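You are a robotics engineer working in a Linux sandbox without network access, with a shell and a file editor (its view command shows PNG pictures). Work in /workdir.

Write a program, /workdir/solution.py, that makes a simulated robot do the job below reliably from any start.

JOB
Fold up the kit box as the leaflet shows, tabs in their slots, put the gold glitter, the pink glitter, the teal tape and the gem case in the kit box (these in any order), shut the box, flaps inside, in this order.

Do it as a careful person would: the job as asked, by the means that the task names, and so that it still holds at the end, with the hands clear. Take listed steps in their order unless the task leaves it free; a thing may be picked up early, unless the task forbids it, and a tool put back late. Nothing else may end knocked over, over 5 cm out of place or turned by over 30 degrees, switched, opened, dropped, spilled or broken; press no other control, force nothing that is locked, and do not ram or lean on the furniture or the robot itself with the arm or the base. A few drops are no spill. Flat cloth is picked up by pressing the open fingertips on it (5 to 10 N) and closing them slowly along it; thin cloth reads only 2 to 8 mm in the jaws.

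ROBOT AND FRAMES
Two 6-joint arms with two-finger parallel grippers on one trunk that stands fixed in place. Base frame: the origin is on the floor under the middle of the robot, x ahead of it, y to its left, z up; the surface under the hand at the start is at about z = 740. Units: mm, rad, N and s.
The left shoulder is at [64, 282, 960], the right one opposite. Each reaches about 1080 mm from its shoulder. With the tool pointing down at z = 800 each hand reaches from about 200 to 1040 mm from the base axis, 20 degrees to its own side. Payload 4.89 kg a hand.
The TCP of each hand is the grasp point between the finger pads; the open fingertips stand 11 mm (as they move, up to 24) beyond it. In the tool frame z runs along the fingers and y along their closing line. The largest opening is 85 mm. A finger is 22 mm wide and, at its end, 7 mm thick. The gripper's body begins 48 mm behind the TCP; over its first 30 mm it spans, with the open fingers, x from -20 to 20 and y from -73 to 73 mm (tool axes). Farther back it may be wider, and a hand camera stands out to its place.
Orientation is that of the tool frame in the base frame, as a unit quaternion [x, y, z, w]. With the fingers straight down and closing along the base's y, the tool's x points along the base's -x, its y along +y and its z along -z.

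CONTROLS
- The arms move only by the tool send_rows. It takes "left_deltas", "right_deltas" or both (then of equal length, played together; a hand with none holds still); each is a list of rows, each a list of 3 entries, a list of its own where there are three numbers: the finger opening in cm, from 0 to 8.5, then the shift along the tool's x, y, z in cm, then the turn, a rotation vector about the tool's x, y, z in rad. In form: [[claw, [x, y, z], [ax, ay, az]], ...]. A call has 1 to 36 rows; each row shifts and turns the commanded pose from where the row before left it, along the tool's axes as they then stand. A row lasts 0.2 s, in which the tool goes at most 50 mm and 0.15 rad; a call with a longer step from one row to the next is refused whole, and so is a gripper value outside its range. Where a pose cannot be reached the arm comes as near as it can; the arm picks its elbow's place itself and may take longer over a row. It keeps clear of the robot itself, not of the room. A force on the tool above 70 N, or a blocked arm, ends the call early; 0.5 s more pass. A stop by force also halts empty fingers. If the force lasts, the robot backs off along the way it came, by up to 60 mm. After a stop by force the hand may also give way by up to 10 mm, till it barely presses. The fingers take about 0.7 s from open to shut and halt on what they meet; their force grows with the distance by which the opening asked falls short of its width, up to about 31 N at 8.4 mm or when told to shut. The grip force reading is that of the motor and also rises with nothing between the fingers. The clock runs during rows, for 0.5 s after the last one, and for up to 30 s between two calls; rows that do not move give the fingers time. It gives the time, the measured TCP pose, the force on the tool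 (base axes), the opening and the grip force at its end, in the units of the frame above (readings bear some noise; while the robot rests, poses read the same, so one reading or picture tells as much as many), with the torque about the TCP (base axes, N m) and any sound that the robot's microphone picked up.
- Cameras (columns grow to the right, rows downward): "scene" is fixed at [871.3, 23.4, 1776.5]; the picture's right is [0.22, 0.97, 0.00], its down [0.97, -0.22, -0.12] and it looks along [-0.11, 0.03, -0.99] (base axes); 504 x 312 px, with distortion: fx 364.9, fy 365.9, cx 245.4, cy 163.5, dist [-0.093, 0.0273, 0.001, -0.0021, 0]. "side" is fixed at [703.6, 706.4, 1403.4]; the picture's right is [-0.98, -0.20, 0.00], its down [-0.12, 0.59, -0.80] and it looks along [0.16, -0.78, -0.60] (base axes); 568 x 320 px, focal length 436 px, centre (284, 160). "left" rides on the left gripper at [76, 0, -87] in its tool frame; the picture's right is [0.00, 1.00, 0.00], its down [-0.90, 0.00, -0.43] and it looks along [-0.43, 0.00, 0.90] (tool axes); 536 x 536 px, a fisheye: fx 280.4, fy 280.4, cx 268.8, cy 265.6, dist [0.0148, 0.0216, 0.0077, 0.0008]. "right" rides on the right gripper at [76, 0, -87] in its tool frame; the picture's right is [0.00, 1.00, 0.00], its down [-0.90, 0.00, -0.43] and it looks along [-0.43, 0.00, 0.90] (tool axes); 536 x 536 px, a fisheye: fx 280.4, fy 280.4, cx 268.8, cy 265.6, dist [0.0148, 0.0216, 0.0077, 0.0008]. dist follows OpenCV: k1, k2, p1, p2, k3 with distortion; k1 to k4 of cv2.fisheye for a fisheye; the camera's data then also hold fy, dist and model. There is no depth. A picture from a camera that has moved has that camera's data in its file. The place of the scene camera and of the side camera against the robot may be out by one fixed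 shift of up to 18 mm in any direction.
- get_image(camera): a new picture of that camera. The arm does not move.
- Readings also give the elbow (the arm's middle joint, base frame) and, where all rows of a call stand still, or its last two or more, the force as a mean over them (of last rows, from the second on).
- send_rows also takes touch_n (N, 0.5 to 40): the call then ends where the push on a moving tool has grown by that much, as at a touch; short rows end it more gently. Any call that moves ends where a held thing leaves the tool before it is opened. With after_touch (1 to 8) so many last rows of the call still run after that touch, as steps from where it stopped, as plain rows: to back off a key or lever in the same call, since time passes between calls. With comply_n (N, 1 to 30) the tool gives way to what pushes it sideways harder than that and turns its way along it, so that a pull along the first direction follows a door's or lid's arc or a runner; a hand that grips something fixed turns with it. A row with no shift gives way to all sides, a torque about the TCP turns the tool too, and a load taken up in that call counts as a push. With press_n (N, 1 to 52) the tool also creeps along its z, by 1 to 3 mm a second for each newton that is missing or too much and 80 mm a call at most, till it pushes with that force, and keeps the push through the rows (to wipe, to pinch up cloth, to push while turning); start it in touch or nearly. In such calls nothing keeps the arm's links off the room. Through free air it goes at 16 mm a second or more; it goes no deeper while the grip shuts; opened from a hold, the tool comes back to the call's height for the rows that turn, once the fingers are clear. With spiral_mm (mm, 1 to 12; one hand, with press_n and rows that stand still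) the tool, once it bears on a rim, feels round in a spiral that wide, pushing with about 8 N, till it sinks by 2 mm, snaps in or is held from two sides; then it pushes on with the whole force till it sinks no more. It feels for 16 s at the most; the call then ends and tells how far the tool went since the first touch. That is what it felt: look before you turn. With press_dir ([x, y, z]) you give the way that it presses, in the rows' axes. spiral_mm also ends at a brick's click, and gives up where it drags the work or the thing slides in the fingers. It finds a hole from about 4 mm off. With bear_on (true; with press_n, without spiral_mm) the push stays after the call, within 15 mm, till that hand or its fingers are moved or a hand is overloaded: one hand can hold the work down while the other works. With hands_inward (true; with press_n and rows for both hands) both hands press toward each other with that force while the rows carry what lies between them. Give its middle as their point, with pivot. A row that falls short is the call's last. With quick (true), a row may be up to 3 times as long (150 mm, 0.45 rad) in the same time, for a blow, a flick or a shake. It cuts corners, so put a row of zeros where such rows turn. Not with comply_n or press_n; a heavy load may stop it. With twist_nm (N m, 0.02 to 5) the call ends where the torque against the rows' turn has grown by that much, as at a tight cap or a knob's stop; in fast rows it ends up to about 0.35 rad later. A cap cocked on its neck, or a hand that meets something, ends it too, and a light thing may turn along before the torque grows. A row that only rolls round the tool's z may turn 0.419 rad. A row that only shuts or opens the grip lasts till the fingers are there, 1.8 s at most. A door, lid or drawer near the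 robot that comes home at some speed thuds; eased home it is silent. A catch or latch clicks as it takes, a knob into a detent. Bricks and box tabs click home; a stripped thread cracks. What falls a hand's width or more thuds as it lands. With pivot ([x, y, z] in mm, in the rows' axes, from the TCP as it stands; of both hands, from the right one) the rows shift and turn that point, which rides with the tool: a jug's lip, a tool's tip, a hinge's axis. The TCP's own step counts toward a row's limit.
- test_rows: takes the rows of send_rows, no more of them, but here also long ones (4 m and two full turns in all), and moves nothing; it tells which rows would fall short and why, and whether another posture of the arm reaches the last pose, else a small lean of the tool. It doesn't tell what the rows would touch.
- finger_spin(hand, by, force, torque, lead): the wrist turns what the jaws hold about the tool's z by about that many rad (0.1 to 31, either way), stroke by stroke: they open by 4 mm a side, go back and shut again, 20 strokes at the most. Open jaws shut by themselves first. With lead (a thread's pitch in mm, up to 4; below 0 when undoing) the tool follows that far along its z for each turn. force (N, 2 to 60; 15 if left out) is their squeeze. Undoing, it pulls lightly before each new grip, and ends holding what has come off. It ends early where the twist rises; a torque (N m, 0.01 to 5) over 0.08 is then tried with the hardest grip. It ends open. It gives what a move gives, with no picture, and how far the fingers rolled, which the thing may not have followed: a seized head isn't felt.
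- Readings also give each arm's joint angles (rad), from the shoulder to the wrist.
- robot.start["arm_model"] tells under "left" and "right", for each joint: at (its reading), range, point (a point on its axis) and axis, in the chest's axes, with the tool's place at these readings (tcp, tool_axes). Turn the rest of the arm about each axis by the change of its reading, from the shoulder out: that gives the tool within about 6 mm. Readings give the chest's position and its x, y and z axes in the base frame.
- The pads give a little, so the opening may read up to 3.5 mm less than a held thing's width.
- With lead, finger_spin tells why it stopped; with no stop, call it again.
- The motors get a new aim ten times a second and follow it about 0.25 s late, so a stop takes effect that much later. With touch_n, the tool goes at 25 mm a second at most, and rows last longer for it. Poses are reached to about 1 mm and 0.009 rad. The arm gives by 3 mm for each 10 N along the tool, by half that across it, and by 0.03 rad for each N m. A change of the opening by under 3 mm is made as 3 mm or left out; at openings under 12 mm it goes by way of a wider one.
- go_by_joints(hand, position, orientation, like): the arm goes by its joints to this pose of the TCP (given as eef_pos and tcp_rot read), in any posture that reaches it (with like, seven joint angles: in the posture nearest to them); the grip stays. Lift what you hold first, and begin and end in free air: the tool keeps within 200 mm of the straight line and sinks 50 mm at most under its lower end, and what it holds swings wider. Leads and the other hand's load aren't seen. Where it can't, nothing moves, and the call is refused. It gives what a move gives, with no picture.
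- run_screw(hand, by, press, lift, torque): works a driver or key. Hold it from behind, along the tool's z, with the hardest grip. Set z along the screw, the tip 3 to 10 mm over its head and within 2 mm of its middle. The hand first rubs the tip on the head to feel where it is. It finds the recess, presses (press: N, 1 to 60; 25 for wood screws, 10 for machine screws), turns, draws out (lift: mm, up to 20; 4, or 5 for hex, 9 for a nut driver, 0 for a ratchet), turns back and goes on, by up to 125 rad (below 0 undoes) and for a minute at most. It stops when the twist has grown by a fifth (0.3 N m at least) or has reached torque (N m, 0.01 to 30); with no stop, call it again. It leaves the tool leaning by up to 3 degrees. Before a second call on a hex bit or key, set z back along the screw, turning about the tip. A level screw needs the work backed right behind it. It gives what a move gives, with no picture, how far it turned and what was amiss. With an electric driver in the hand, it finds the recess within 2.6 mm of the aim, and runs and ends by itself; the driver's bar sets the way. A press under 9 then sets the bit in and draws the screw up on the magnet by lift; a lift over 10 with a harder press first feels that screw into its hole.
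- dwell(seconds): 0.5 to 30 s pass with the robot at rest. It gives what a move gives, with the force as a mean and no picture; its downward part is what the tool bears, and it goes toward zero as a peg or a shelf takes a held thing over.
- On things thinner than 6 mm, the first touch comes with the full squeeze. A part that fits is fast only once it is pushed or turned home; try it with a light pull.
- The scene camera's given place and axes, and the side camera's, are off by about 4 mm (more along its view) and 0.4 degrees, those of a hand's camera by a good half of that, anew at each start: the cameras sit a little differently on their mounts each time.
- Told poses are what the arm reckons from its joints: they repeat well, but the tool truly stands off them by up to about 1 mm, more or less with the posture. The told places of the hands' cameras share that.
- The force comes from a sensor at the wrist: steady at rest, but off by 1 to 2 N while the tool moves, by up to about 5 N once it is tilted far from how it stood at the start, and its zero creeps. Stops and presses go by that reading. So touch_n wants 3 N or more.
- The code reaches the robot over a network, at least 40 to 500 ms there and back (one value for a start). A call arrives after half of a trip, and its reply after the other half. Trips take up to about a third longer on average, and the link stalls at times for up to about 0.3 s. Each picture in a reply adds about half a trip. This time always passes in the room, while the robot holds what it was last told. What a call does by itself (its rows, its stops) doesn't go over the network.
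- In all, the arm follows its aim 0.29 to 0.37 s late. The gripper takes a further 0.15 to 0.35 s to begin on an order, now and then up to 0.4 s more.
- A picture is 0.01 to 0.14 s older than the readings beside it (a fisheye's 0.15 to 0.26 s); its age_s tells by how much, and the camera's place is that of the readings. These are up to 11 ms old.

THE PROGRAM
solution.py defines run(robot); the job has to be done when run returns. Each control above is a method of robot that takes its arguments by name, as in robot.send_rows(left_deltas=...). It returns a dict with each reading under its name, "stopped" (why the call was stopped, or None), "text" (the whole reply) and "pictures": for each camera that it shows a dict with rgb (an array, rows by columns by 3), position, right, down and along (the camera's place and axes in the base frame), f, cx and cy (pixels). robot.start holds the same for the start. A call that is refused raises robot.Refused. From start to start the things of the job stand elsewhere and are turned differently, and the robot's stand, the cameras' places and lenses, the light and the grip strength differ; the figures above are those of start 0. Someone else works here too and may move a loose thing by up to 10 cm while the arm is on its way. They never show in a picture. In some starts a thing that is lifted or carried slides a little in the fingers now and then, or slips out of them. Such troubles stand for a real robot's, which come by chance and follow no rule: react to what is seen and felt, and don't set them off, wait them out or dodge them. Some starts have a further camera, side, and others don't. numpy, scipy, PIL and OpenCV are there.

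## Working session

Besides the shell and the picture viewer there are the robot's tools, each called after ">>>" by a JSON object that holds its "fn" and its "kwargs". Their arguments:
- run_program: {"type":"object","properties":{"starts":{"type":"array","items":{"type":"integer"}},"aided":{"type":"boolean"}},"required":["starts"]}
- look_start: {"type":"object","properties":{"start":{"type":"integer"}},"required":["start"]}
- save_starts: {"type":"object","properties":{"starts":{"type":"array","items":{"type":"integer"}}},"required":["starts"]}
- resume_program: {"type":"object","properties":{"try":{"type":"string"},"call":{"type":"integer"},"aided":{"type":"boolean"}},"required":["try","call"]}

Start 0 reads:
time: 0.0
left_eef_pos: [664.1, 305.8, 1054.7]
left_tcp_rot: [0.0, 1.0, 0.0, 0.0]
left_contact_force: [0.0, 0.0, 0.0]
left_moment: [0.0, 0.0, 0.0]
left_width: 85.3
left_finger_force: 0.1
left_joint angles: [-0.033, 0.274, 0.0, 1.484, 1.756, 1.571, -0.033]
left_elbow: [175.1, 417.1, 1369.0]
right_eef_pos: [635.2, -297.5, 992.7]
right_tcp_rot: [0.0, 1.0, 0.0, 0.0]
right_contact_force: [0.0, 0.0, 0.0]
right_moment: [0.0, 0.0, 0.0]
right_width: 85.3
right_finger_force: 0.1
right_joint angles: [-0.019, 0.25, 0.0, 1.677, 1.929, 1.571, -0.019]
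right_elbow: [165.0, -415.1, 1372.1]
chest position: [0.2, -0.0, 960.0]
chest axes: [[1.0, 0.0, 0.0], [0.0, 1.0, 0.0], [0.0, 0.0, 1.0]]
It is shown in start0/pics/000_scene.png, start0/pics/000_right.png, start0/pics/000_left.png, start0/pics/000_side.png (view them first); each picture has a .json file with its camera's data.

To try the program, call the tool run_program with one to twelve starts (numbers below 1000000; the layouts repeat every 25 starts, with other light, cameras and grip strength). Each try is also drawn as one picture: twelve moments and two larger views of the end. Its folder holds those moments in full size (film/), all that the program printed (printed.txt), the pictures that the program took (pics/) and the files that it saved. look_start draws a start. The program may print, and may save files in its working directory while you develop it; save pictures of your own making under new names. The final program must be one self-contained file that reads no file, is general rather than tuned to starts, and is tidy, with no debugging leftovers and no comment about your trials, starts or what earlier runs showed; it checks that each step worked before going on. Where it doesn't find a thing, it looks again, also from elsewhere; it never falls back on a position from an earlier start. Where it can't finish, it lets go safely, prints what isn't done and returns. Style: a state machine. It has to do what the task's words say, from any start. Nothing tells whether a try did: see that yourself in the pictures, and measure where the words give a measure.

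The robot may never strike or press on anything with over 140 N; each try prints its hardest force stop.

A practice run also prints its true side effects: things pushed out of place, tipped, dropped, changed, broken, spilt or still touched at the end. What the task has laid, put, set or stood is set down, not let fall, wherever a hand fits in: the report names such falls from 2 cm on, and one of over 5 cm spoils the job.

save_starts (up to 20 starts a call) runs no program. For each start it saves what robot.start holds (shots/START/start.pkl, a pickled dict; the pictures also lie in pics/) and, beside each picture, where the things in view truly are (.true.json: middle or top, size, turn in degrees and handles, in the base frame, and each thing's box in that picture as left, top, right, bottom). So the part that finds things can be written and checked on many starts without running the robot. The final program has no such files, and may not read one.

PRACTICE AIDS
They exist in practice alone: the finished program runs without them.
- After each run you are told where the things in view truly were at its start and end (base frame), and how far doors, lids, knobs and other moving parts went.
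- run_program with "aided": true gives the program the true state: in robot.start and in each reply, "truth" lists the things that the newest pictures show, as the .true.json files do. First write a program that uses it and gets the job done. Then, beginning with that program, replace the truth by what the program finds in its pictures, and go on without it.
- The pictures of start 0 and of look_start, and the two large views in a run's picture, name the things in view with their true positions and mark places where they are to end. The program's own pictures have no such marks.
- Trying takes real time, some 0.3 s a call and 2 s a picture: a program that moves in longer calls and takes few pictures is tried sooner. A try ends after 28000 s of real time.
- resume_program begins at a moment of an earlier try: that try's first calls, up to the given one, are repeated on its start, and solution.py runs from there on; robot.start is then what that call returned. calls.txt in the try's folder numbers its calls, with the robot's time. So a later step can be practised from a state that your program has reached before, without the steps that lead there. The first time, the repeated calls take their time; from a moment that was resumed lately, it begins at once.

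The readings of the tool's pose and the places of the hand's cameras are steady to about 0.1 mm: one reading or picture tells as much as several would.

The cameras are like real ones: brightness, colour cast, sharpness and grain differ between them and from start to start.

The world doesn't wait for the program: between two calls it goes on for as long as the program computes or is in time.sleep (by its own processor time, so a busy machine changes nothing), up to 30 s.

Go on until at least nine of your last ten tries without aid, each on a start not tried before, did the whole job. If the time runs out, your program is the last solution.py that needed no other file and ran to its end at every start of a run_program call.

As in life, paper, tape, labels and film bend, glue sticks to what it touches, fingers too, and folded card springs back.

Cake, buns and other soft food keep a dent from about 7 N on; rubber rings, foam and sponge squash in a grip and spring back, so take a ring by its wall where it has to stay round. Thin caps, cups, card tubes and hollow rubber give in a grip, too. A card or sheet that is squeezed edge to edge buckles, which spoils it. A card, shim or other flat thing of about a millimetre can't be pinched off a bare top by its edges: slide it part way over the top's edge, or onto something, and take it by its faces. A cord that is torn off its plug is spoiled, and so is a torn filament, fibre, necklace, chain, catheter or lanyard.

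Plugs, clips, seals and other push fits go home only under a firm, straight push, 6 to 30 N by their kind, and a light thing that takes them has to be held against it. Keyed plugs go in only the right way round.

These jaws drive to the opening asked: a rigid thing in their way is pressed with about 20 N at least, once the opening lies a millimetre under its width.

```bash
cd /workdir; ls -laR . | head -50; for f in start0/pics/*.json; do echo $f; cat $f; echo; done; nproc; free -g; python3 -V
```

```text
.:
total 16
drwxr-xr-x  4 agent agent 4096 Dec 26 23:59 .
drwxr-xr-x 22 root  root  4096 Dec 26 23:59 ..
drwxr-xr-x  2 agent agent 4096 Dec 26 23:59 pics
drwxr-xr-x  3 agent agent 4096 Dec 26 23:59 start0

./pics:
total 8
drwxr-xr-x 2 agent agent 4096 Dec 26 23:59 .
drwxr-xr-x 4 agent agent 4096 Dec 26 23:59 ..

./start0:
total 12
drwxr-xr-x 3 agent agent 4096 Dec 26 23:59 .
drwxr-xr-x 4 agent agent 4096 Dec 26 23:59 ..
drwxr-xr-x 2 agent agent 4096 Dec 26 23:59 pics

./start0/pics:
total 1300
drwxr-xr-x 2 agent agent   4096 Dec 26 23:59 .
drwxr-xr-x 3 agent agent   4096 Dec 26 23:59 ..
-rw-r--r-- 1 agent agent    265 Jan  1  1970 000_left.json
-rw-r--r-- 1 agent agent 363385 Jan  1  1970 000_left.png
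-rw-r--r-- 1 agent agent    267 Jan  1  1970 000_right.json
-rw-r--r-- 1 agent agent 407682 Jan  1  1970 000_right.png
-rw-r--r-- 1 agent agent    270 Jan  1  1970 000_scene.json
-rw-r--r-- 1 agent agent 278857 Jan  1  1970 000_scene.png
-rw-r--r-- 1 agent agent    195 Jan  1  1970 000_side.json
-rw-r--r-- 1 agent agent 247257 Jan  1  1970 000_side.png
start0/pics/000_left.json
{"position": [588.5, 305.5, 1142.0], "right": [0.0008, 1.0, 0.0004], "down": [0.9022, -0.0009, 0.4312], "along": [0.4312, 0.0, -0.9022], "f": 280.4, "cx": 268.8, "cy": 265.6, "fy": 280.4, "dist": [0.0148, 0.0216, 0.0077, 0.0008], "model": "fisheye", "age_s": 0.183}
start0/pics/000_right.json
{"position": [559.7, -296.3, 1079.9], "right": [0.0013, 1.0, 0.0], "down": [0.9019, -0.0012, 0.4319], "along": [0.4319, -0.0005, -0.9019], "f": 280.4, "cx": 268.8, "cy": 265.6, "fy": 280.4, "dist": [0.0148, 0.0216, 0.0077, 0.0008], "model": "fisheye", "age_s": 0.231}
start0/pics/000_scene.json
{"position": [871.3, 23.4, 1776.5], "right": [0.2245, 0.9745, 0.0], "down": [0.9677, -0.223, -0.1173], "along": [-0.1143, 0.0263, -0.9931], "f": 364.9, "cx": 245.4, "cy": 163.5, "fy": 365.9, "dist": [-0.093, 0.0273, 0.001, -0.0021, 0], "model": "radial", "age_s": 0.027}
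start0/pics/000_side.json
{"position": [703.6, 706.4, 1403.4], "right": [-0.9789, -0.2042, 0.0], "down": [-0.123, 0.5896, -0.7983], "along": [0.163, -0.7814, -0.6023], "f": 435.8, "cx": 284.0, "cy": 160.0, "age_s": 0.047}
2
               total        used        free      shared  buff/cache   available
Mem:               3           0           3           0           0           3
Swap:              0           0           0
Python 3.13.15
```

View /workdir/start0/pics/000_scene.png

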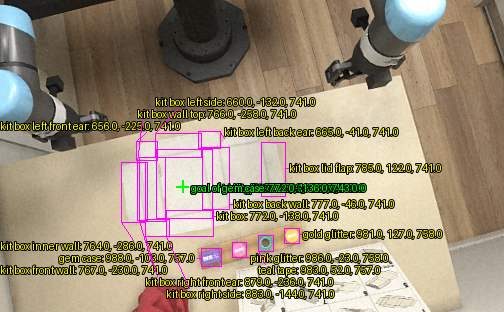

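View /workdir/start0/pics/000_side.png

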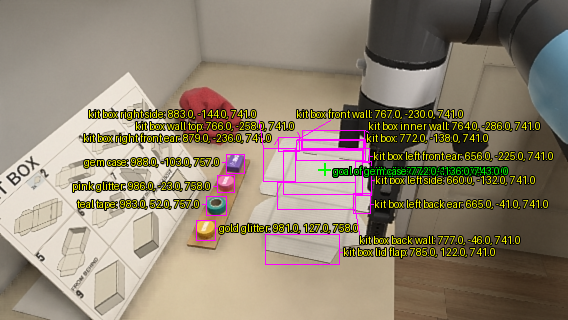

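View /workdir/start0/pics/000_left.png

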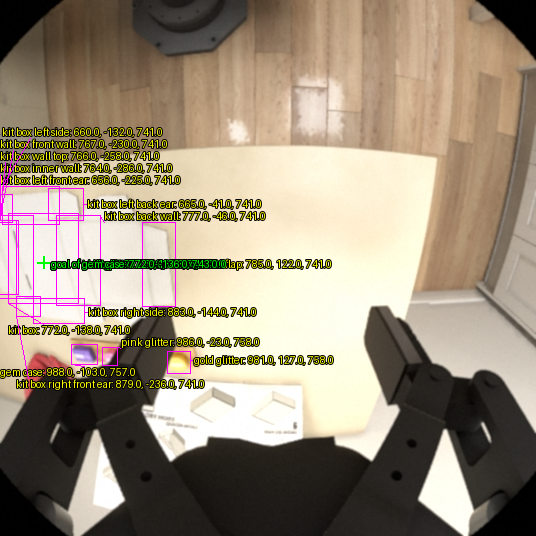

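View /workdir/start0/pics/000_right.png

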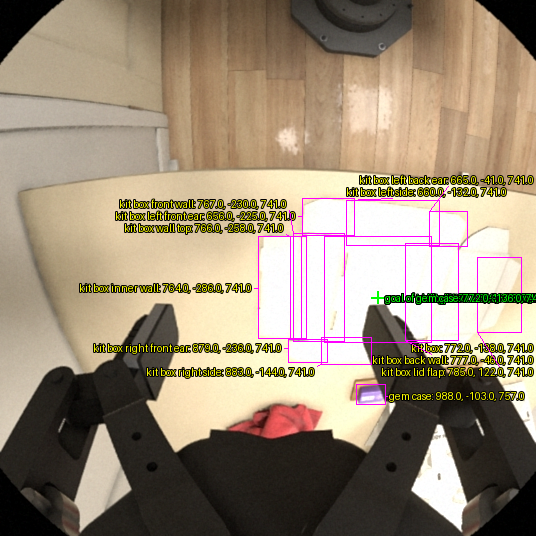

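>>> {"fn": "save_starts", "kwargs": {"starts": [0,1,2,3,4,5,6,7,8,9,10,11,12,13,14,15,16,17,18,19]}}

```text
shots/0: start.pkl, pics/000_scene.true.json, pics/000_right.true.json, pics/000_left.true.json, pics/000_side.true.json
shots/1: start.pkl, pics/000_scene.true.json, pics/000_right.true.json, pics/000_left.true.json, pics/000_side.true.json
shots/2: start.pkl, pics/000_scene.true.json, pics/000_right.true.json, pics/000_left.true.json, pics/000_side.true.json
shots/3: start.pkl, pics/000_scene.true.json, pics/000_right.true.json, pics/000_left.true.json, pics/000_side.true.json
shots/4: start.pkl, pics/000_scene.true.json, pics/000_right.true.json, pics/000_left.true.json, pics/000_side.true.json
shots/5: start.pkl, pics/000_scene.true.json, pics/000_right.true.json, pics/000_left.true.json, pics/000_side.true.json
shots/6: start.pkl, pics/000_scene.true.json, pics/000_right.true.json, pics/000_left.true.json, pics/000_side.true.json
shots/7: start.pkl, pics/000_scene.true.json, pics/000_right.true.json, pics/000_left.true.json, pics/000_side.true.json
shots/8: start.pkl, pics/000_scene.true.json, pics/000_right.true.json, pics/000_left.true.json, pics/000_side.true.json
shots/9: start.pkl, pics/000_scene.true.json, pics/000_right.true.json, pics/000_left.true.json, pics/000_side.true.json
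shots/10: start.pkl, pics/000_scene.true.json, pics/000_right.true.json, pics/000_left.true.json, pics/000_side.true.json
shots/11: start.pkl, pics/000_scene.true.json, pics/000_right.true.json, pics/000_left.true.json, pics/000_side.true.json
shots/12: start.pkl, pics/000_scene.true.json, pics/000_right.true.json, pics/000_left.true.json, pics/000_side.true.json
shots/13: start.pkl, pics/000_scene.true.json, pics/000_right.true.json, pics/000_left.true.json, pics/000_side.true.json
shots/14: start.pkl, pics/000_scene.true.json, pics/000_right.true.json, pics/000_left.true.json, pics/000_side.true.json
shots/15: start.pkl, pics/000_scene.true.json, pics/000_right.true.json, pics/000_left.true.json, pics/000_side.true.json
shots/16: start.pkl, pics/000_scene.true.json, pics/000_right.true.json, pics/000_left.true.json, pics/000_side.true.json
shots/17: start.pkl, pics/000_scene.true.json, pics/000_right.true.json, pics/000_left.true.json, pics/000_side.true.json
shots/18: start.pkl, pics/000_scene.true.json, pics/000_right.true.json, pics/000_left.true.json, pics/000_side.true.json
shots/19: start.pkl, pics/000_scene.true.json, pics/000_right.true.json, pics/000_left.true.json, pics/000_side.true.json
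```

```bash
cd /workdir; ls -R shots | head -40; ls pics | head; cat shots/0/*.true.json | head -200
```

```text
shots:
0
1
10
11
12
13
14
15
16
17
18
19
2
3
4
5
6
7
8
9

shots/0:
pics
start.pkl

shots/0/pics:
000_left.json
000_left.png
000_left.true.json
000_right.json
000_right.png
000_right.true.json
000_scene.json
000_scene.png
000_scene.true.json
000_side.json
000_side.png
000_side.true.json
cat: 'shots/0/*.true.json': No such file or directory
```

>>> {"fn": "save_starts", "kwargs": {"starts": [20,21,22,23,24,25,26,27,28,29,30,31,32,33,34,35,36,37,38,39]}}

```text
shots/20: start.pkl, pics/000_scene.true.json, pics/000_right.true.json, pics/000_left.true.json, pics/000_side.true.json
shots/21: start.pkl, pics/000_scene.true.json, pics/000_right.true.json, pics/000_left.true.json, pics/000_side.true.json
shots/22: start.pkl, pics/000_scene.true.json, pics/000_right.true.json, pics/000_left.true.json, pics/000_side.true.json
shots/23: start.pkl, pics/000_scene.true.json, pics/000_right.true.json, pics/000_left.true.json, pics/000_side.true.json
shots/24: start.pkl, pics/000_scene.true.json, pics/000_right.true.json, pics/000_left.true.json, pics/000_side.true.json
shots/25: start.pkl, pics/000_scene.true.json, pics/000_right.true.json, pics/000_left.true.json, pics/000_side.true.json
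shots/26: start.pkl, pics/000_scene.true.json, pics/000_right.true.json, pics/000_left.true.json, pics/000_side.true.json
shots/27: start.pkl, pics/000_scene.true.json, pics/000_right.true.json, pics/000_left.true.json, pics/000_side.true.json
shots/28: start.pkl, pics/000_scene.true.json, pics/000_right.true.json, pics/000_left.true.json, pics/000_side.true.json
shots/29: start.pkl, pics/000_scene.true.json, pics/000_right.true.json, pics/000_left.true.json, pics/000_side.true.json
shots/30: start.pkl, pics/000_scene.true.json, pics/000_right.true.json, pics/000_left.true.json, pics/000_side.true.json
shots/31: start.pkl, pics/000_scene.true.json, pics/000_right.true.json, pics/000_left.true.json, pics/000_side.true.json
shots/32: start.pkl, pics/000_scene.true.json, pics/000_right.true.json, pics/000_left.true.json, pics/000_side.true.json
shots/33: start.pkl, pics/000_scene.true.json, pics/000_right.true.json, pics/000_left.true.json, pics/000_side.true.json
shots/34: start.pkl, pics/000_scene.true.json, pics/000_right.true.json, pics/000_left.true.json, pics/000_side.true.json
shots/35: start.pkl, pics/000_scene.true.json, pics/000_right.true.json, pics/000_left.true.json, pics/000_side.true.json
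shots/36: start.pkl, pics/000_scene.true.json, pics/000_right.true.json, pics/000_left.true.json, pics/000_side.true.json
shots/37: start.pkl, pics/000_scene.true.json, pics/000_right.true.json, pics/000_left.true.json, pics/000_side.true.json
shots/38: start.pkl, pics/000_scene.true.json, pics/000_right.true.json, pics/000_left.true.json, pics/000_side.true.json
shots/39: start.pkl, pics/000_scene.true.json, pics/000_right.true.json, pics/000_left.true.json, pics/000_side.true.json
```

```bash
cd /workdir; cat shots/0/pics/000_scene.true.json; echo; python3 -c "
import pickle
d=pickle.load(open('shots/0/start.pkl','rb'))
for k,v in d.items():
    if k=='pictures':
        for c,p in v.items(): print(c,{a:(b.shape if a=='rgb' else b) for a,b in p.items()})
    else: print(k,':',v)
"; pip list 2>/dev/null
```

```text
{"time_s": 0.0, "things": [{"name": "kit box", "centre": [772.0, -138.0, 741.0], "size": [173.0, 133.0, 3.0], "yaw": -3.0, "tilt": 0, "foot_top_z": [740.0, 743.0], "box": [156, 149, 212, 218]}, {"name": "gold glitter", "centre": [981.0, 127.0, 758.0], "size": [38.0, 38.0, 20.0], "yaw": -88.0, "tilt": 0, "foot_top_z": [748.0, 768.0], "box": [284, 228, 299, 243]}, {"name": "kit box inside", "top": [772.0, -136.0, 743.0], "size": [146.0, 96.0], "yaw": -3.0}, {"name": "pink glitter", "centre": [986.0, -23.0, 758.0], "size": [38.0, 38.0, 20.0], "yaw": -88.0, "tilt": 0, "foot_top_z": [748.0, 768.0], "box": [232, 242, 246, 257]}, {"name": "teal tape", "centre": [983.0, 52.0, 757.0], "size": [42.0, 42.0, 18.0], "yaw": -88.0, "tilt": 0, "foot_top_z": [748.0, 766.0], "box": [258, 235, 273, 251]}, {"name": "gem case", "centre": [988.0, -103.0, 757.0], "size": [50.0, 34.0, 18.0], "yaw": -88.0, "tilt": 0, "foot_top_z": [748.0, 766.0], "box": [201, 248, 221, 266]}, {"name":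 "kit box left front ear", "centre": [656.0, -225.0, 741.0], "handles": [[665.0, -248.0, 741.0]], "moves": "turns", "axis": [-1.0, 0.05, 0.0], "pivot": [657.0, -195.0, 741.0], "now": -0.0, "shut_open": [90.0, 0.0], "box": [136, 141, 157, 160]}, {"name": "kit box inner wall", "centre": [764.0, -286.0, 741.0], "handles": [[763.0, -302.0, 741.0]], "moves": "turns", "axis": [-1.0, 0.05, 0.0], "pivot": [766.0, -261.0, 741.0], "now": -0.0, "shut_open": [90.0, 0.0], "box": [121, 162, 145, 222]}, {"name": "kit box wall top", "centre": [766.0, -258.0, 741.0], "moves": "turns", "axis": [-1.0, 0.05, 0.0], "pivot": [766.0, -254.0, 741.0], "now": -0.0, "shut_open": [90.0, 0.0], "box": [137, 162, 147, 220]}, {"name": "kit box front wall", "centre": [767.0, -230.0, 741.0], "moves": "turns", "axis": [-1.0, 0.05, 0.0], "pivot": [768.0, -204.0, 741.0], "now": -0.0, "shut_open": [90.0, 0.0], "box": [139, 157, 165, 221]}, {"name": "kit box left side", "centre": [660.0, -132.0, 741.0], "moves": "turns", "axis": [0.05, 1.0, 0.0], "pivot": [685.0, -133.0, 741.0], "now": -0.0, "shut_open": [90.0, 0.0], "box": [155, 133, 201, 157]}, {"name": "kit box right front ear", "centre": [879.0, -236.0, 741.0], "handles": [[873.0, -258.0, 741.0]], "moves": "turns", "axis": [-1.0, 0.05, 0.0], "pivot": [881.0, -207.0, 741.0], "now": -0.0, "shut_open": [90.0, 0.0], "box": [145, 219, 169, 236]}, {"name": "kit box left back ear", "centre": [665.0, -41.0, 741.0], "handles": [[676.0, -20.0, 741.0]], "moves": "turns", "axis": [1.0, -0.05, 0.0], "pivot": [663.0, -69.0, 741.0], "now": 0.0, "shut_open": [90.0, 0.0], "box": [198, 131, 220, 148]}, {"name": "kit box back wall", "centre": [777.0, -46.0, 741.0], "moves": "turns", "axis": [1.0, -0.05, 0.0], "pivot": [775.0, -71.0, 741.0], "now": -0.0, "shut_open": [90.0,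 0.0], "box": [202, 147, 229, 209]}, {"name": "kit box lid flap", "centre": [785.0, 122.0, 741.0], "handles": [[786.0, 135.0, 741.0]], "moves": "turns", "axis": [1.0, -0.05, 0.0], "pivot": [784.0, 101.0, 741.0], "now": 0.0, "shut_open": [90.0, 0.0], "box": [261, 142, 285, 196]}, {"name": "kit box right side", "centre": [883.0, -144.0, 741.0], "moves": "turns", "axis": [-0.05, -1.0, 0.0], "pivot": [858.0, -142.0, 741.0], "now": -0.0, "shut_open": [90.0, 0.0], "box": [166, 210, 213, 236]}]}
stopped : None
text : time: 0.0
left_eef_pos: [664.1, 305.8, 1054.7]
left_tcp_rot: [0.0, 1.0, 0.0, 0.0]
left_contact_force: [0.0, 0.0, 0.0]
left_moment: [0.0, 0.0, 0.0]
left_width: 85.3
left_finger_force: 0.1
left_joint angles: [-0.033, 0.274, 0.0, 1.484, 1.756, 1.571, -0.033]
left_elbow: [175.1, 417.1, 1369.0]
right_eef_pos: [635.2, -297.5, 992.7]
right_tcp_rot: [0.0, 1.0, 0.0, 0.0]
right_contact_force: [0.0, 0.0, 0.0]
right_moment: [0.0, 0.0, 0.0]
right_width: 85.3
right_finger_force: 0.1
right_joint angles: [-0.019, 0.25, 0.0, 1.677, 1.929, 1.571, -0.019]
right_elbow: [165.0, -415.1, 1372.1]
chest position: [0.2, -0.0, 960.0]
chest axes: [[1.0, 0.0, 0.0], [0.0, 1.0, 0.0], [0.0, 0.0, 1.0]]
time : 0.0
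left_eef_pos : [664.1, 305.8, 1054.7]
left_tcp_rot : [0.0, 1.0, 0.0, 0.0]
left_contact_force : [0.0, 0.0, 0.0]
left_moment : [0.0, 0.0, 0.0]
left_width : 85.3
left_finger_force : 0.1
left_joint angles : [-0.033, 0.274, 0.0, 1.484, 1.756, 1.571, -0.033]
left_elbow : [175.1, 417.1, 1369.0]
right_eef_pos : [635.2, -297.5, 992.7]
right_tcp_rot : [0.0, 1.0, 0.0, 0.0]
right_contact_force : [0.0, 0.0, 0.0]
right_moment : [0.0, 0.0, 0.0]
right_width : 85.3
right_finger_force : 0.1
right_joint angles : [-0.019, 0.25, 0.0, 1.677, 1.929, 1.571, -0.019]
right_elbow : [165.0, -415.1, 1372.1]
chest position : [0.2, -0.0, 960.0]
chest axes : [[1.0, 0.0, 0.0], [0.0, 1.0, 0.0], [0.0, 0.0, 1.0]]
scene {'position': array([ 871.3,   23.4, 1776.5]), 'right': array([0.2245, 0.9745, 0.    ]), 'down': array([ 0.9677, -0.223 , -0.1173]), 'along': array([-0.1143,  0.0263, -0.9931]), 'f': 364.9, 'cx': 245.4, 'cy': 163.5, 'fy': 365.9, 'dist': array([-0.093 ,  0.0273,  0.001 , -0.0021,  0.    ]), 'model': 'radial', 'age_s': 0.027, 'rgb': (312, 504, 3)}
right {'position': array([ 559.7, -296.3, 1079.9]), 'right': array([0.0013, 1.    , 0.    ]), 'down': array([ 0.9019, -0.0012,  0.4319]), 'along': array([ 4.319e-01, -5.000e-04, -9.019e-01]), 'f': 280.4, 'cx': 268.8, 'cy': 265.6, 'fy': 280.4, 'dist': array([0.0148, 0.0216, 0.0077, 0.0008]), 'model': 'fisheye', 'age_s': 0.231, 'rgb': (536, 536, 3)}
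left {'position': array([ 588.5,  305.5, 1142. ]), 'right': array([8.e-04, 1.e+00, 4.e-04]), 'down': array([ 9.022e-01, -9.000e-04,  4.312e-01]), 'along': array([ 0.4312,  0.    , -0.9022]), 'f': 280.4, 'cx': 268.8, 'cy': 265.6, 'fy': 280.4, 'dist': array([0.0148, 0.0216, 0.0077, 0.0008]), 'model': 'fisheye', 'age_s': 0.183, 'rgb': (536, 536, 3)}
side {'position': array([ 703.6,  706.4, 1403.4]), 'right': array([-0.9789, -0.2042,  0.    ]), 'down': array([-0.123 ,  0.5896, -0.7983]), 'along': array([ 0.163 , -0.7814, -0.6023]), 'f': 435.8, 'cx': 284.0, 'cy': 160.0, 'age_s': 0.047, 'rgb': (320, 568, 3)}
arm_model : {'left': {'at': [-0.03299, 0.27367, 0.0, 1.48301, 1.75632, 1.57062, -0.03264], 'range': [[-2.96706, 2.96706], [-1.65806, 1.95477], [0.0, 0.0], [0.03491, 2.86234], [-1.15192, 4.76475], [-2.96706, 2.96706], [-3.05433, 3.05433]], 'point': [[60.0, 420.0, 0.0], [64.6, 282.1, 0.0], [64.6, 282.1, 0.0], [175.1, 416.8, 409.2], [560.1, 429.5, 336.7], [564.3, 302.6, 336.7], [664.2, 305.9, 236.7]], 'axis': [[0.0, 0.0, -1.0], [-0.0331, 0.9995, 0.0], [0.0, 0.0, 0.0], [-0.0331, 0.9995, 0.0], [0.0331, -0.9995, 0.0], [0.9995, 0.0331, -0.0004], [0.0004, 0.0001, 1.0]], 'slides': [False, False, False, False, False, False, False], 'tcp': [664.1, 305.9, 94.6], 'tool_axes': [[-1.0, -0.0004, 0.0004], [-0.0004, 1.0, -0.0001], [-0.0004, -0.0001, -1.0]]}, 'right': {'at': [-0.01972, 0.25011, 0.0, 1.67796, 1.92841, 1.57115, -0.0199], 'range': [[-2.96706, 2.96706], [-1.65806, 1.95477], [0.0, 0.0], [0.03491, 2.86234], [-1.15192, 4.76475], [-2.96706, 2.96706], [-3.05433, 3.05433]], 'point': [[60.0, -420.0, 0.0], [62.7, -282.0, 0.0], [62.7, -282.0, 0.0], [165.3, -415.1, 411.8], [532.5, -422.3, 274.7], [535.0, -295.4, 274.7], [635.0, -297.4, 174.7]], 'axis': [[0.0, 0.0, 1.0], [0.0198, 0.9998, 0.0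], [0.0, 0.0, 0.0], [0.0198, 0.9998, 0.0], [-0.0198, -0.9998, 0.0], [-0.9998, 0.0198, -0.0005], [0.0005, -0.0003, -1.0]], 'slides': [False, False, False, False, False, False, False], 'tcp': [635.1, -297.4, 32.7], 'tool_axes': [[-1.0, -0.0002, -0.0005], [-0.0002, 1.0, -0.0003], [0.0005, -0.0003, -1.0]]}}
```

```bash
cd /workdir; mkdir -p v; python3 -c "
import numpy, scipy, cv2, PIL; print(numpy.__version__, scipy.__version__, cv2.__version__, PIL.__version__)
from PIL import Image
for c in ['scene','side']:
    im=Image.open(f'shots/0/pics/000_{c}.png'); im.resize((im.width*3,im.height*3),Image.LANCZOS).save(f'v/s0_{c}.png')
im=Image.open(f'shots/0/pics/000_right.png'); im.resize((im.width*2,im.height*2),Image.LANCZOS).save(f'v/s0_right.png')
W=Image.new('RGB',(504*4,312*4))
for i in range(16):
    im=Image.open(f'shots/{i}/pics/000_scene.png'); print(im.size); W.paste(im,((i%4)*504,(i//4)*312))
W.save('v/all_scene.png')
"; python3 -c "import matplotlib" ; python3 -c "import mujoco"; which gcc g++
```

```text
2.3.5 1.16.1 4.12.0 12.3.0
(504, 312)
(504, 312)
(504, 312)
(504, 312)
(504, 312)
(504, 312)
(504, 312)
(504, 312)
(504, 312)
(504, 312)
(504, 312)
(504, 312)
(504, 312)
(504, 312)
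(504, 312)
(504, 312)Traceback (most recent call last):
  File "<string>", line 1, in <module>
    import matplotlib
ModuleNotFoundError: No module named 'matplotlib'
which: no gcc in (/usr/local/sbin:/usr/local/bin:/usr/sbin:/usr/bin:/sbin:/bin)
which: no g++ in (/usr/local/sbin:/usr/local/bin:/usr/sbin:/usr/bin:/sbin:/bin)
```

View /workdir/v/s0_scene.png

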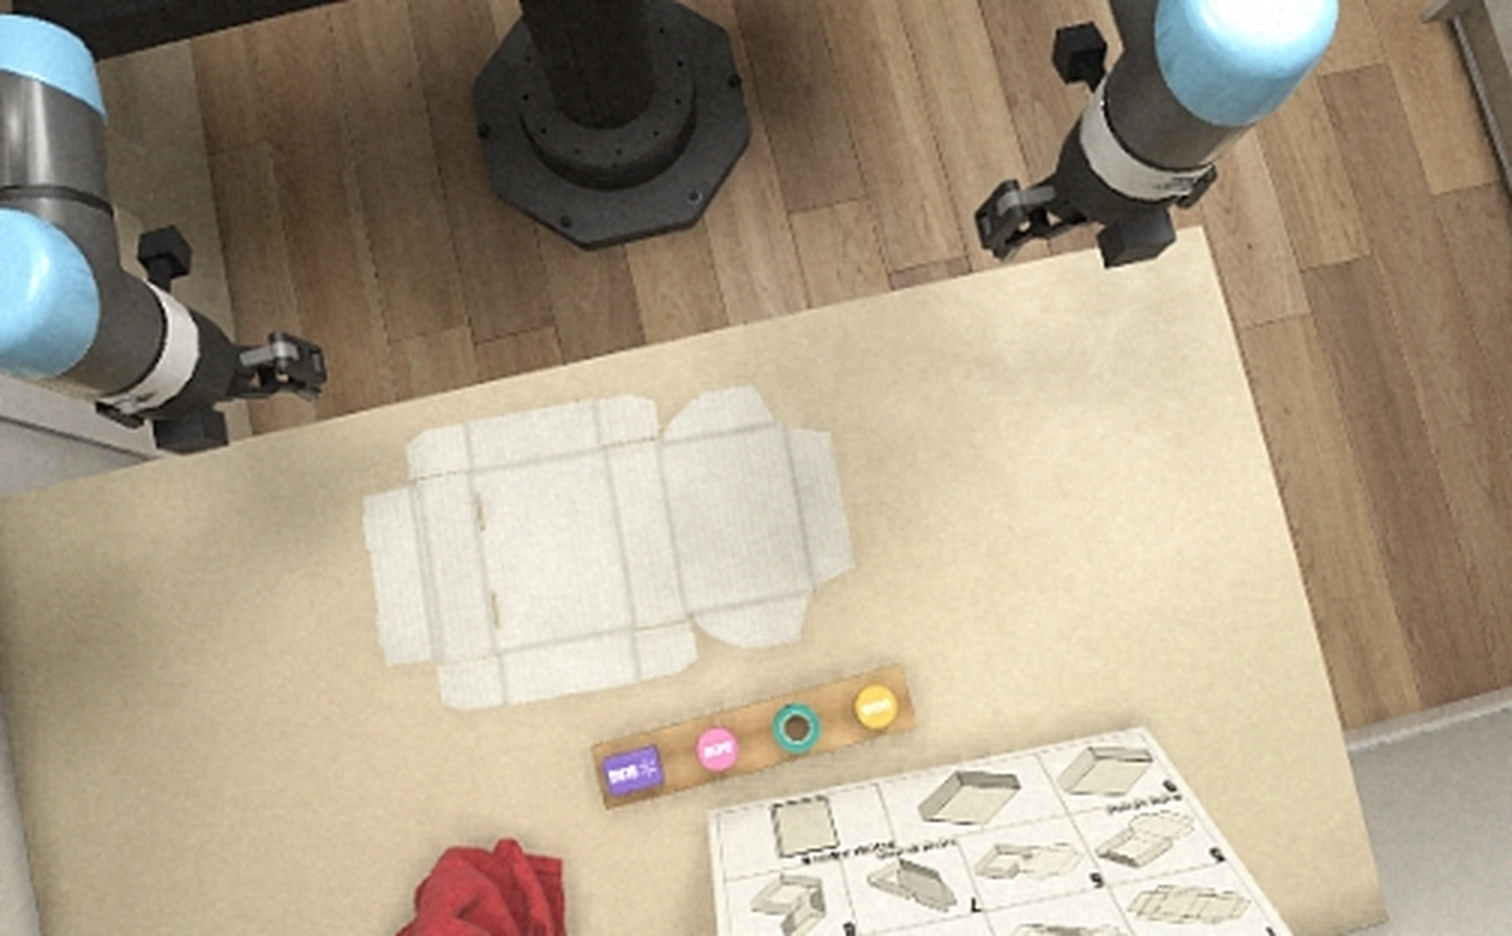

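View /workdir/v/s0_side.png

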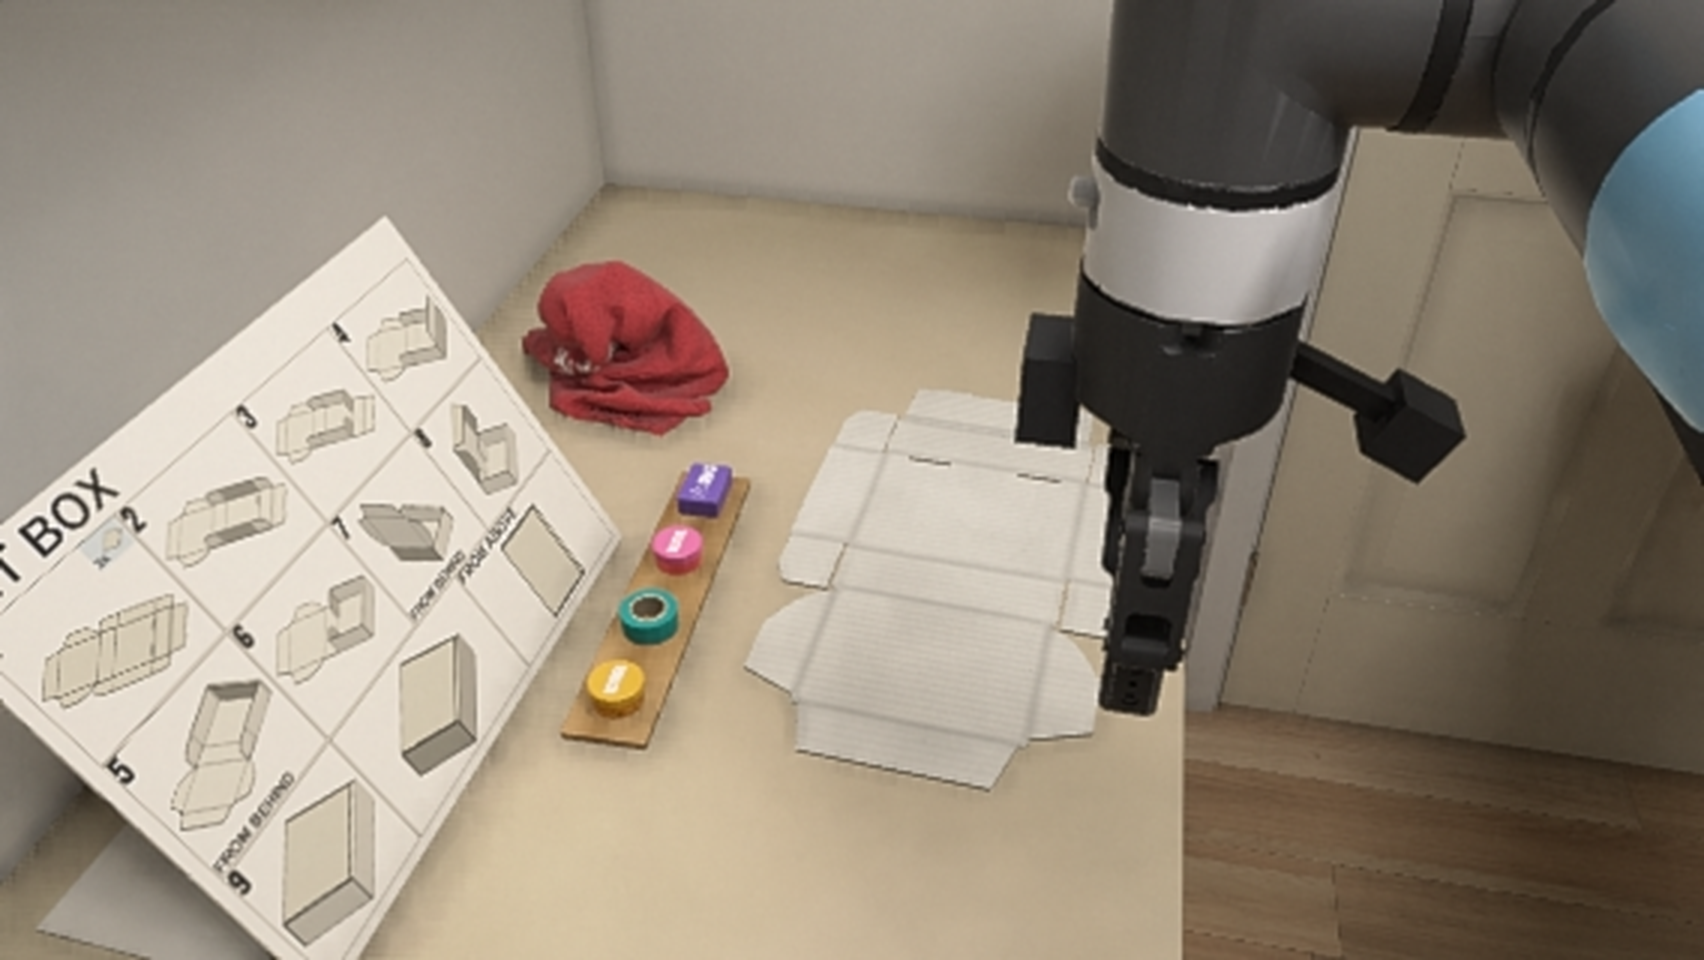

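View /workdir/v/all_scene.png

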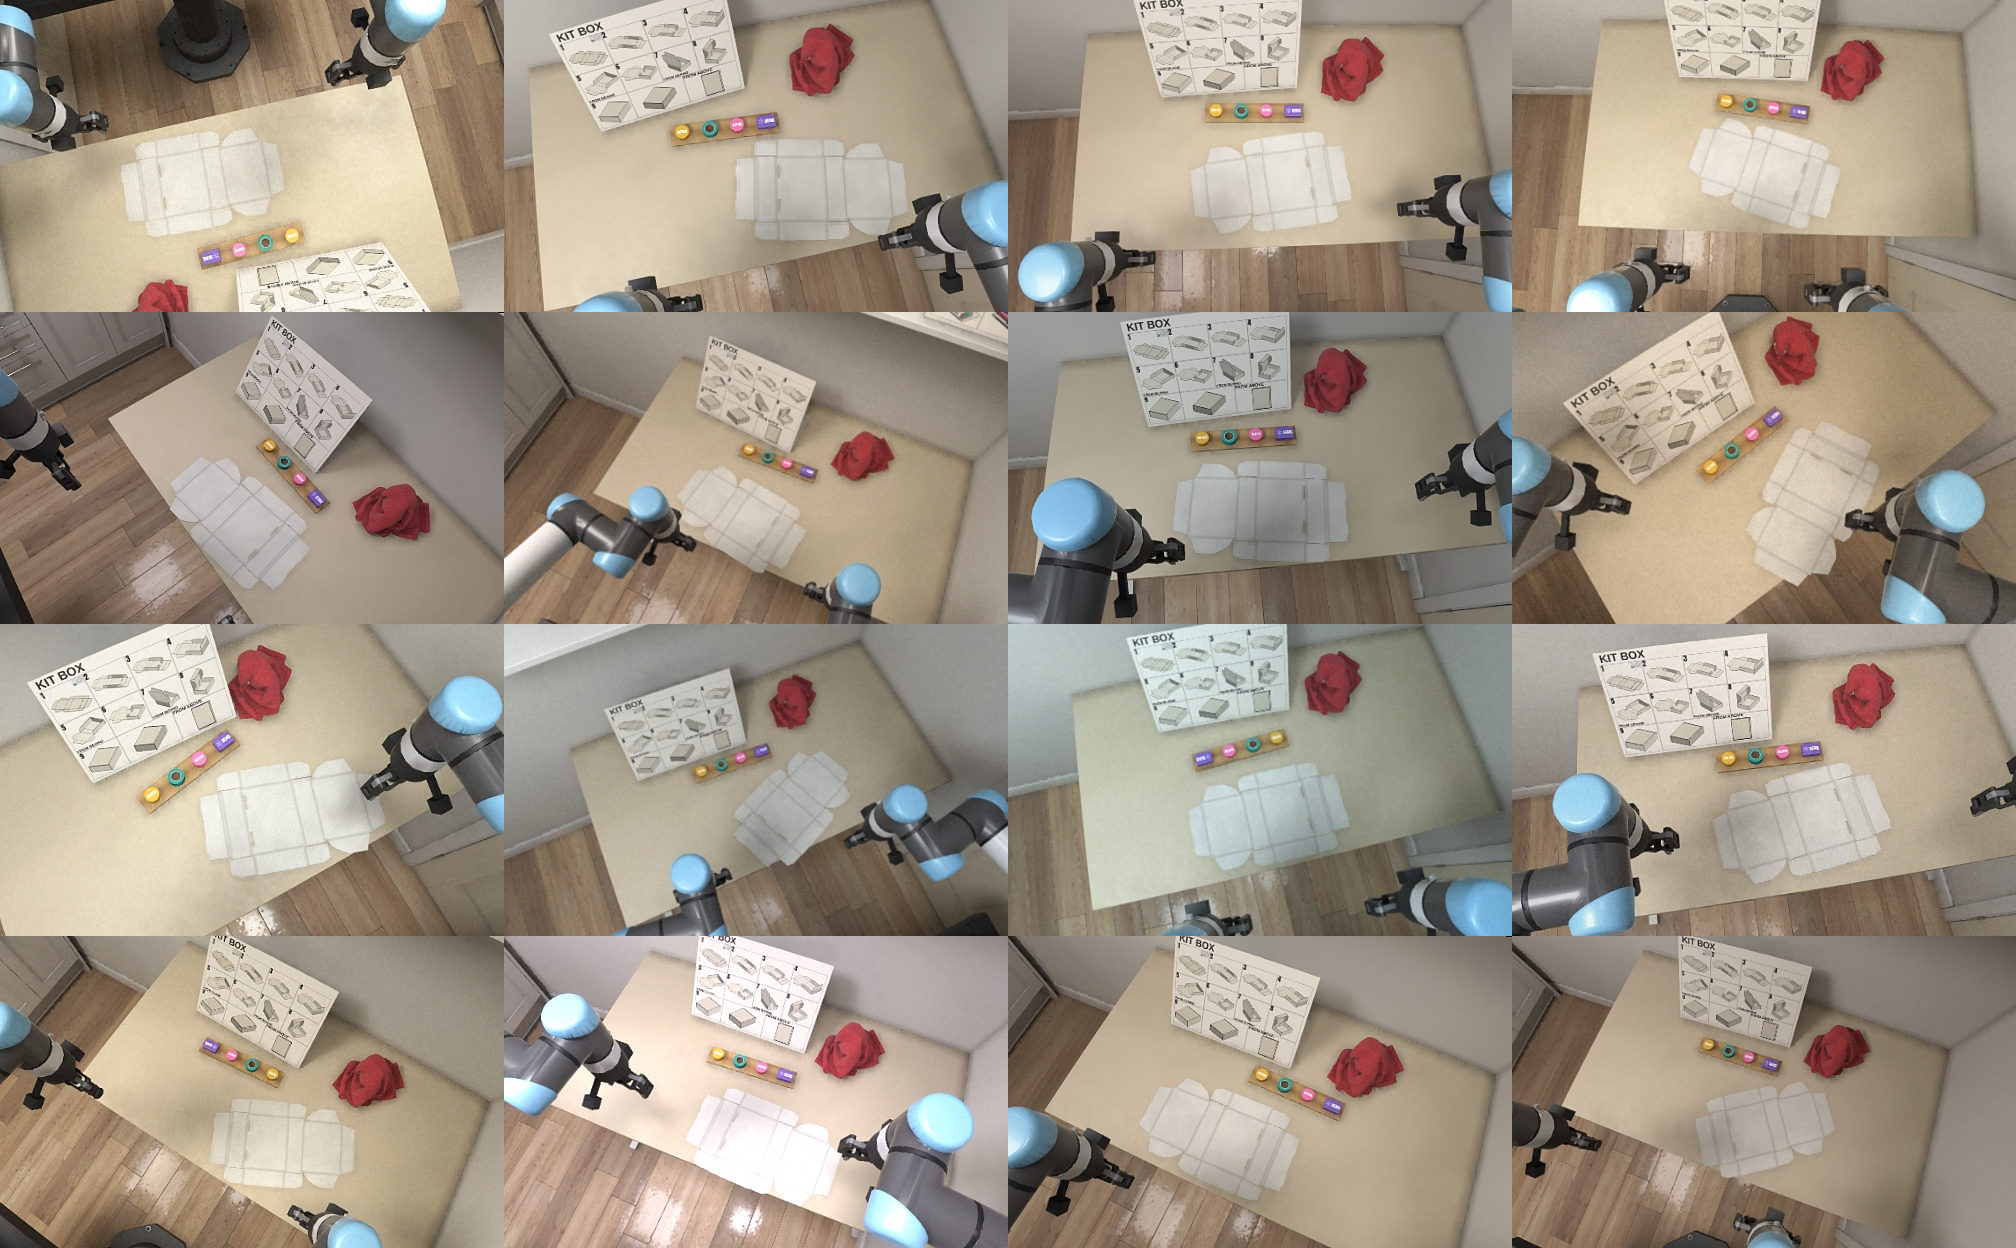

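```bash
cd /workdir; python3 - <<'E'
import json,glob,pickle,numpy as np
from collections import defaultdict
acc=defaultdict(list)
for s in range(25):
    T={}
    for f in glob.glob(f'shots/{s}/pics/*.true.json'):
        for t in json.load(open(f))['things']: T[t['name']]=t
    b=T['kit box']
    c=np.array(b['centre'])
    # better yaw
    v=np.array(T['kit box inner wall']['handles'][0])-c if 'kit box inner wall' in T else None
    far=T.get('kit box lid flap',{}).get('handles')
    if v is None or far is None: continue
    w=np.array(far[0])-np.array(T['kit box inner wall']['handles'][0])
    a=np.arctan2(w[1],w[0])-np.pi/2
    R=np.array([[np.cos(a),np.sin(a),0],[-np.sin(a),np.cos(a),0],[0,0,1]])
    for n,t in T.items():
        if n.startswith('kit box'):
            for k in ['centre','pivot','top']:
                if k in t: acc[n,k].append(R@(np.array(t[k])-c))
            if 'handles' in t: acc[n,'handle'].append(R@(np.array(t['handles'][0])-c))
            if 'axis' in t: acc[n,'axis'].append(R@np.array(t['axis']))
            if 'shut_open' in t: acc[n,'so'].append(t['shut_open'])
    if 'leaflet' in T: print(s,T['leaflet'])
for k in sorted(acc): print(k,len(acc[k]),np.round(np.mean(acc[k],0),2))
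E
cat > solution.py <<'E'
import numpy as np
from scipy.spatial.transform import Rotation as Rot
def run(robot):
    print(robot.start.get('truth'))
    print([a for a in dir(robot) if not a.startswith('_')])
    def go(hand,p,R,w=8.5):
        s=state[0]
        p0=np.array(s[hand+'_eef_pos']);R0=Rot.from_quat(s[hand+'_tcp_rot'])
        rv=(R0.inv()*R).as_rotvec()
        n=int(max(np.linalg.norm(p-p0)/45,np.linalg.norm(rv)/0.13))+1
        rows=[]
        for i in range(n):
            Ri=R0*Rot.from_rotvec(rv*i/n)
            rows.append([w,(Ri.inv().apply((p-p0)/n)/10).tolist(),(rv/n).tolist()])
        r=robot.send_rows(**{hand+'_deltas':rows})
        print(r['text']); print(r.keys(), r['pictures'].keys())
        state[0]=r
    state=[robot.start]
    D=Rot.from_quat([0,1,0,0])
    go('left',np.array([860.,170,1000]),Rot.from_euler('y',-35,degrees=True)*D)
    robot.get_image(camera='left')
    go('left',np.array([950.,170,960]),Rot.from_euler('y',-25,degrees=True)*D)
    robot.get_image(camera='left')
    go('left',np.array([760.,40,860]),Rot.from_euler('y',25,degrees=True)*D)
    robot.get_image(camera='left')
    go('left',np.array([660.,300,1000]),D)
    go('right',np.array([740.,-170,850]),Rot.from_euler('y',25,degrees=True)*D)
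    robot.get_image(camera='right')
    go('right',np.array([740.,-240,800]),Rot.from_euler('y',25,degrees=True)*D)
    robot.get_image(camera='right')
    go('right',np.array([740.,-240,900]),Rot.from_euler('y',25,degrees=True)*D,0)
    r=robot.get_image(camera='right')
    print(r.keys())
    r=robot.get_image(camera='side')
E
```

```text
('kit box', 'centre') 18 [0. 0. 0.]
('kit box back wall', 'axis') 9 [1. 0. 0.]
('kit box back wall', 'centre') 9 [ 0.13 91.75  0.  ]
('kit box back wall', 'pivot') 9 [-6.00e-02  6.65e+01  0.00e+00]
('kit box back wall', 'so') 9 [90.  0.]
('kit box front wall', 'axis') 17 [-1. -0.  0.]
('kit box front wall', 'centre') 17 [ 8.000e-02 -9.168e+01  0.000e+00]
('kit box front wall', 'pivot') 17 [  0.1  -66.55   0.  ]
('kit box front wall', 'so') 17 [90.  0.]
('kit box inner wall', 'axis') 18 [-1. -0.  0.]
('kit box inner wall', 'centre') 18 [   0.17 -147.99    0.  ]
('kit box inner wall', 'handle') 18 [ 1.3000e-01 -1.6462e+02  0.0000e+00]
('kit box inner wall', 'pivot') 18 [   0.21 -123.43    0.  ]
('kit box inner wall', 'so') 18 [90.  0.]
('kit box inside', 'top') 18 [0.22 1.87 2.  ]
('kit box left back ear', 'axis') 15 [1. 0. 0.]
('kit box left back ear', 'centre') 15 [-111.49   91.29    0.  ]
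('kit box left back ear', 'handle') 15 [-101.27  112.8     0.  ]
('kit box left back ear', 'pivot') 15 [-112.11   63.4     0.  ]
('kit box left back ear', 'so') 15 [90.  0.]
('kit box left front ear', 'axis') 18 [-1. -0.  0.]
('kit box left front ear', 'centre') 18 [-111.3   -92.51    0.  ]
('kit box left front ear', 'handle') 18 [-101.35 -115.08    0.  ]
('kit box left front ear', 'pivot') 18 [-112.1  -63.2    0. ]
('kit box left front ear', 'so') 18 [90.  0.]
('kit box left lid wing', 'axis') 17 [-0.  1.  0.]
('kit box left lid wing', 'centre') 17 [-100.41  181.22    0.  ]
('kit box left lid wing', 'handle') 17 [-115.86  193.07    0.  ]
('kit box left lid wing', 'pivot') 17 [-81.9  178.39   0.  ]
('kit box left lid wing', 'so') 17 [90.  0.]
('kit box left side', 'axis') 15 [-0.  1.  0.]
('kit box left side', 'centre') 15 [-111.52    0.14    0.  ]
('kit box left side', 'pivot') 15 [-8.64e+01  1.00e-02  0.00e+00]
('kit box left side', 'so') 15 [90.  0.]
('kit box lid', 'axis') 17 [1. 0. 0.]
('kit box lid', 'centre') 17 [-5.0000e-02  1.7832e+02  0.0000e+00]
('kit box lid', 'pivot') 17 [1.0000e-01 1.1668e+02 0.0000e+00]
('kit box lid', 'so') 17 [90.  0.]
('kit box lid flap', 'axis') 18 [1. 0. 0.]
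('kit box lid flap', 'centre') 18 [1.1000e-01 2.6039e+02 0.0000e+00]
('kit box lid flap', 'handle') 18 [1.3000e-01 2.7355e+02 0.0000e+00]
('kit box lid flap', 'pivot') 18 [-9.0000e-02  2.3956e+02  0.0000e+00]
('kit box lid flap', 'so') 18 [90.  0.]
('kit box right front ear', 'axis') 10 [-1. -0.  0.]
('kit box right front ear', 'centre') 10 [111.82 -92.37   0.  ]
('kit box right front ear', 'handle') 10 [ 107.5  -115.01    0.  ]
('kit box right front ear', 'pivot') 10 [112.41 -63.11   0.  ]
('kit box right front ear', 'so') 10 [90.  0.]
('kit box right lid wing', 'axis') 6 [ 0. -1.  0.]
('kit box right lid wing', 'centre') 6 [100.83 181.12   0.  ]
('kit box right lid wing', 'handle') 6 [115.99 193.12   0.  ]
('kit box right lid wing', 'pivot') 6 [ 82.22 178.5    0.  ]
('kit box right lid wing', 'so') 6 [90.  0.]
('kit box right side', 'axis') 1 [ 0. -1.  0.]
('kit box right side', 'centre') 1 [111.16  -0.16   0.  ]
('kit box right side', 'pivot') 1 [86.09  0.53  0.  ]
('kit box right side', 'so') 1 [90.  0.]
('kit box wall top', 'axis') 18 [-1. -0.  0.]
('kit box wall top', 'centre') 18 [   0.13 -120.13    0.  ]
('kit box wall top', 'pivot') 18 [ 7.0000e-02 -1.1654e+02  0.0000e+00]
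('kit box wall top', 'so') 18 [90.  0.]
```

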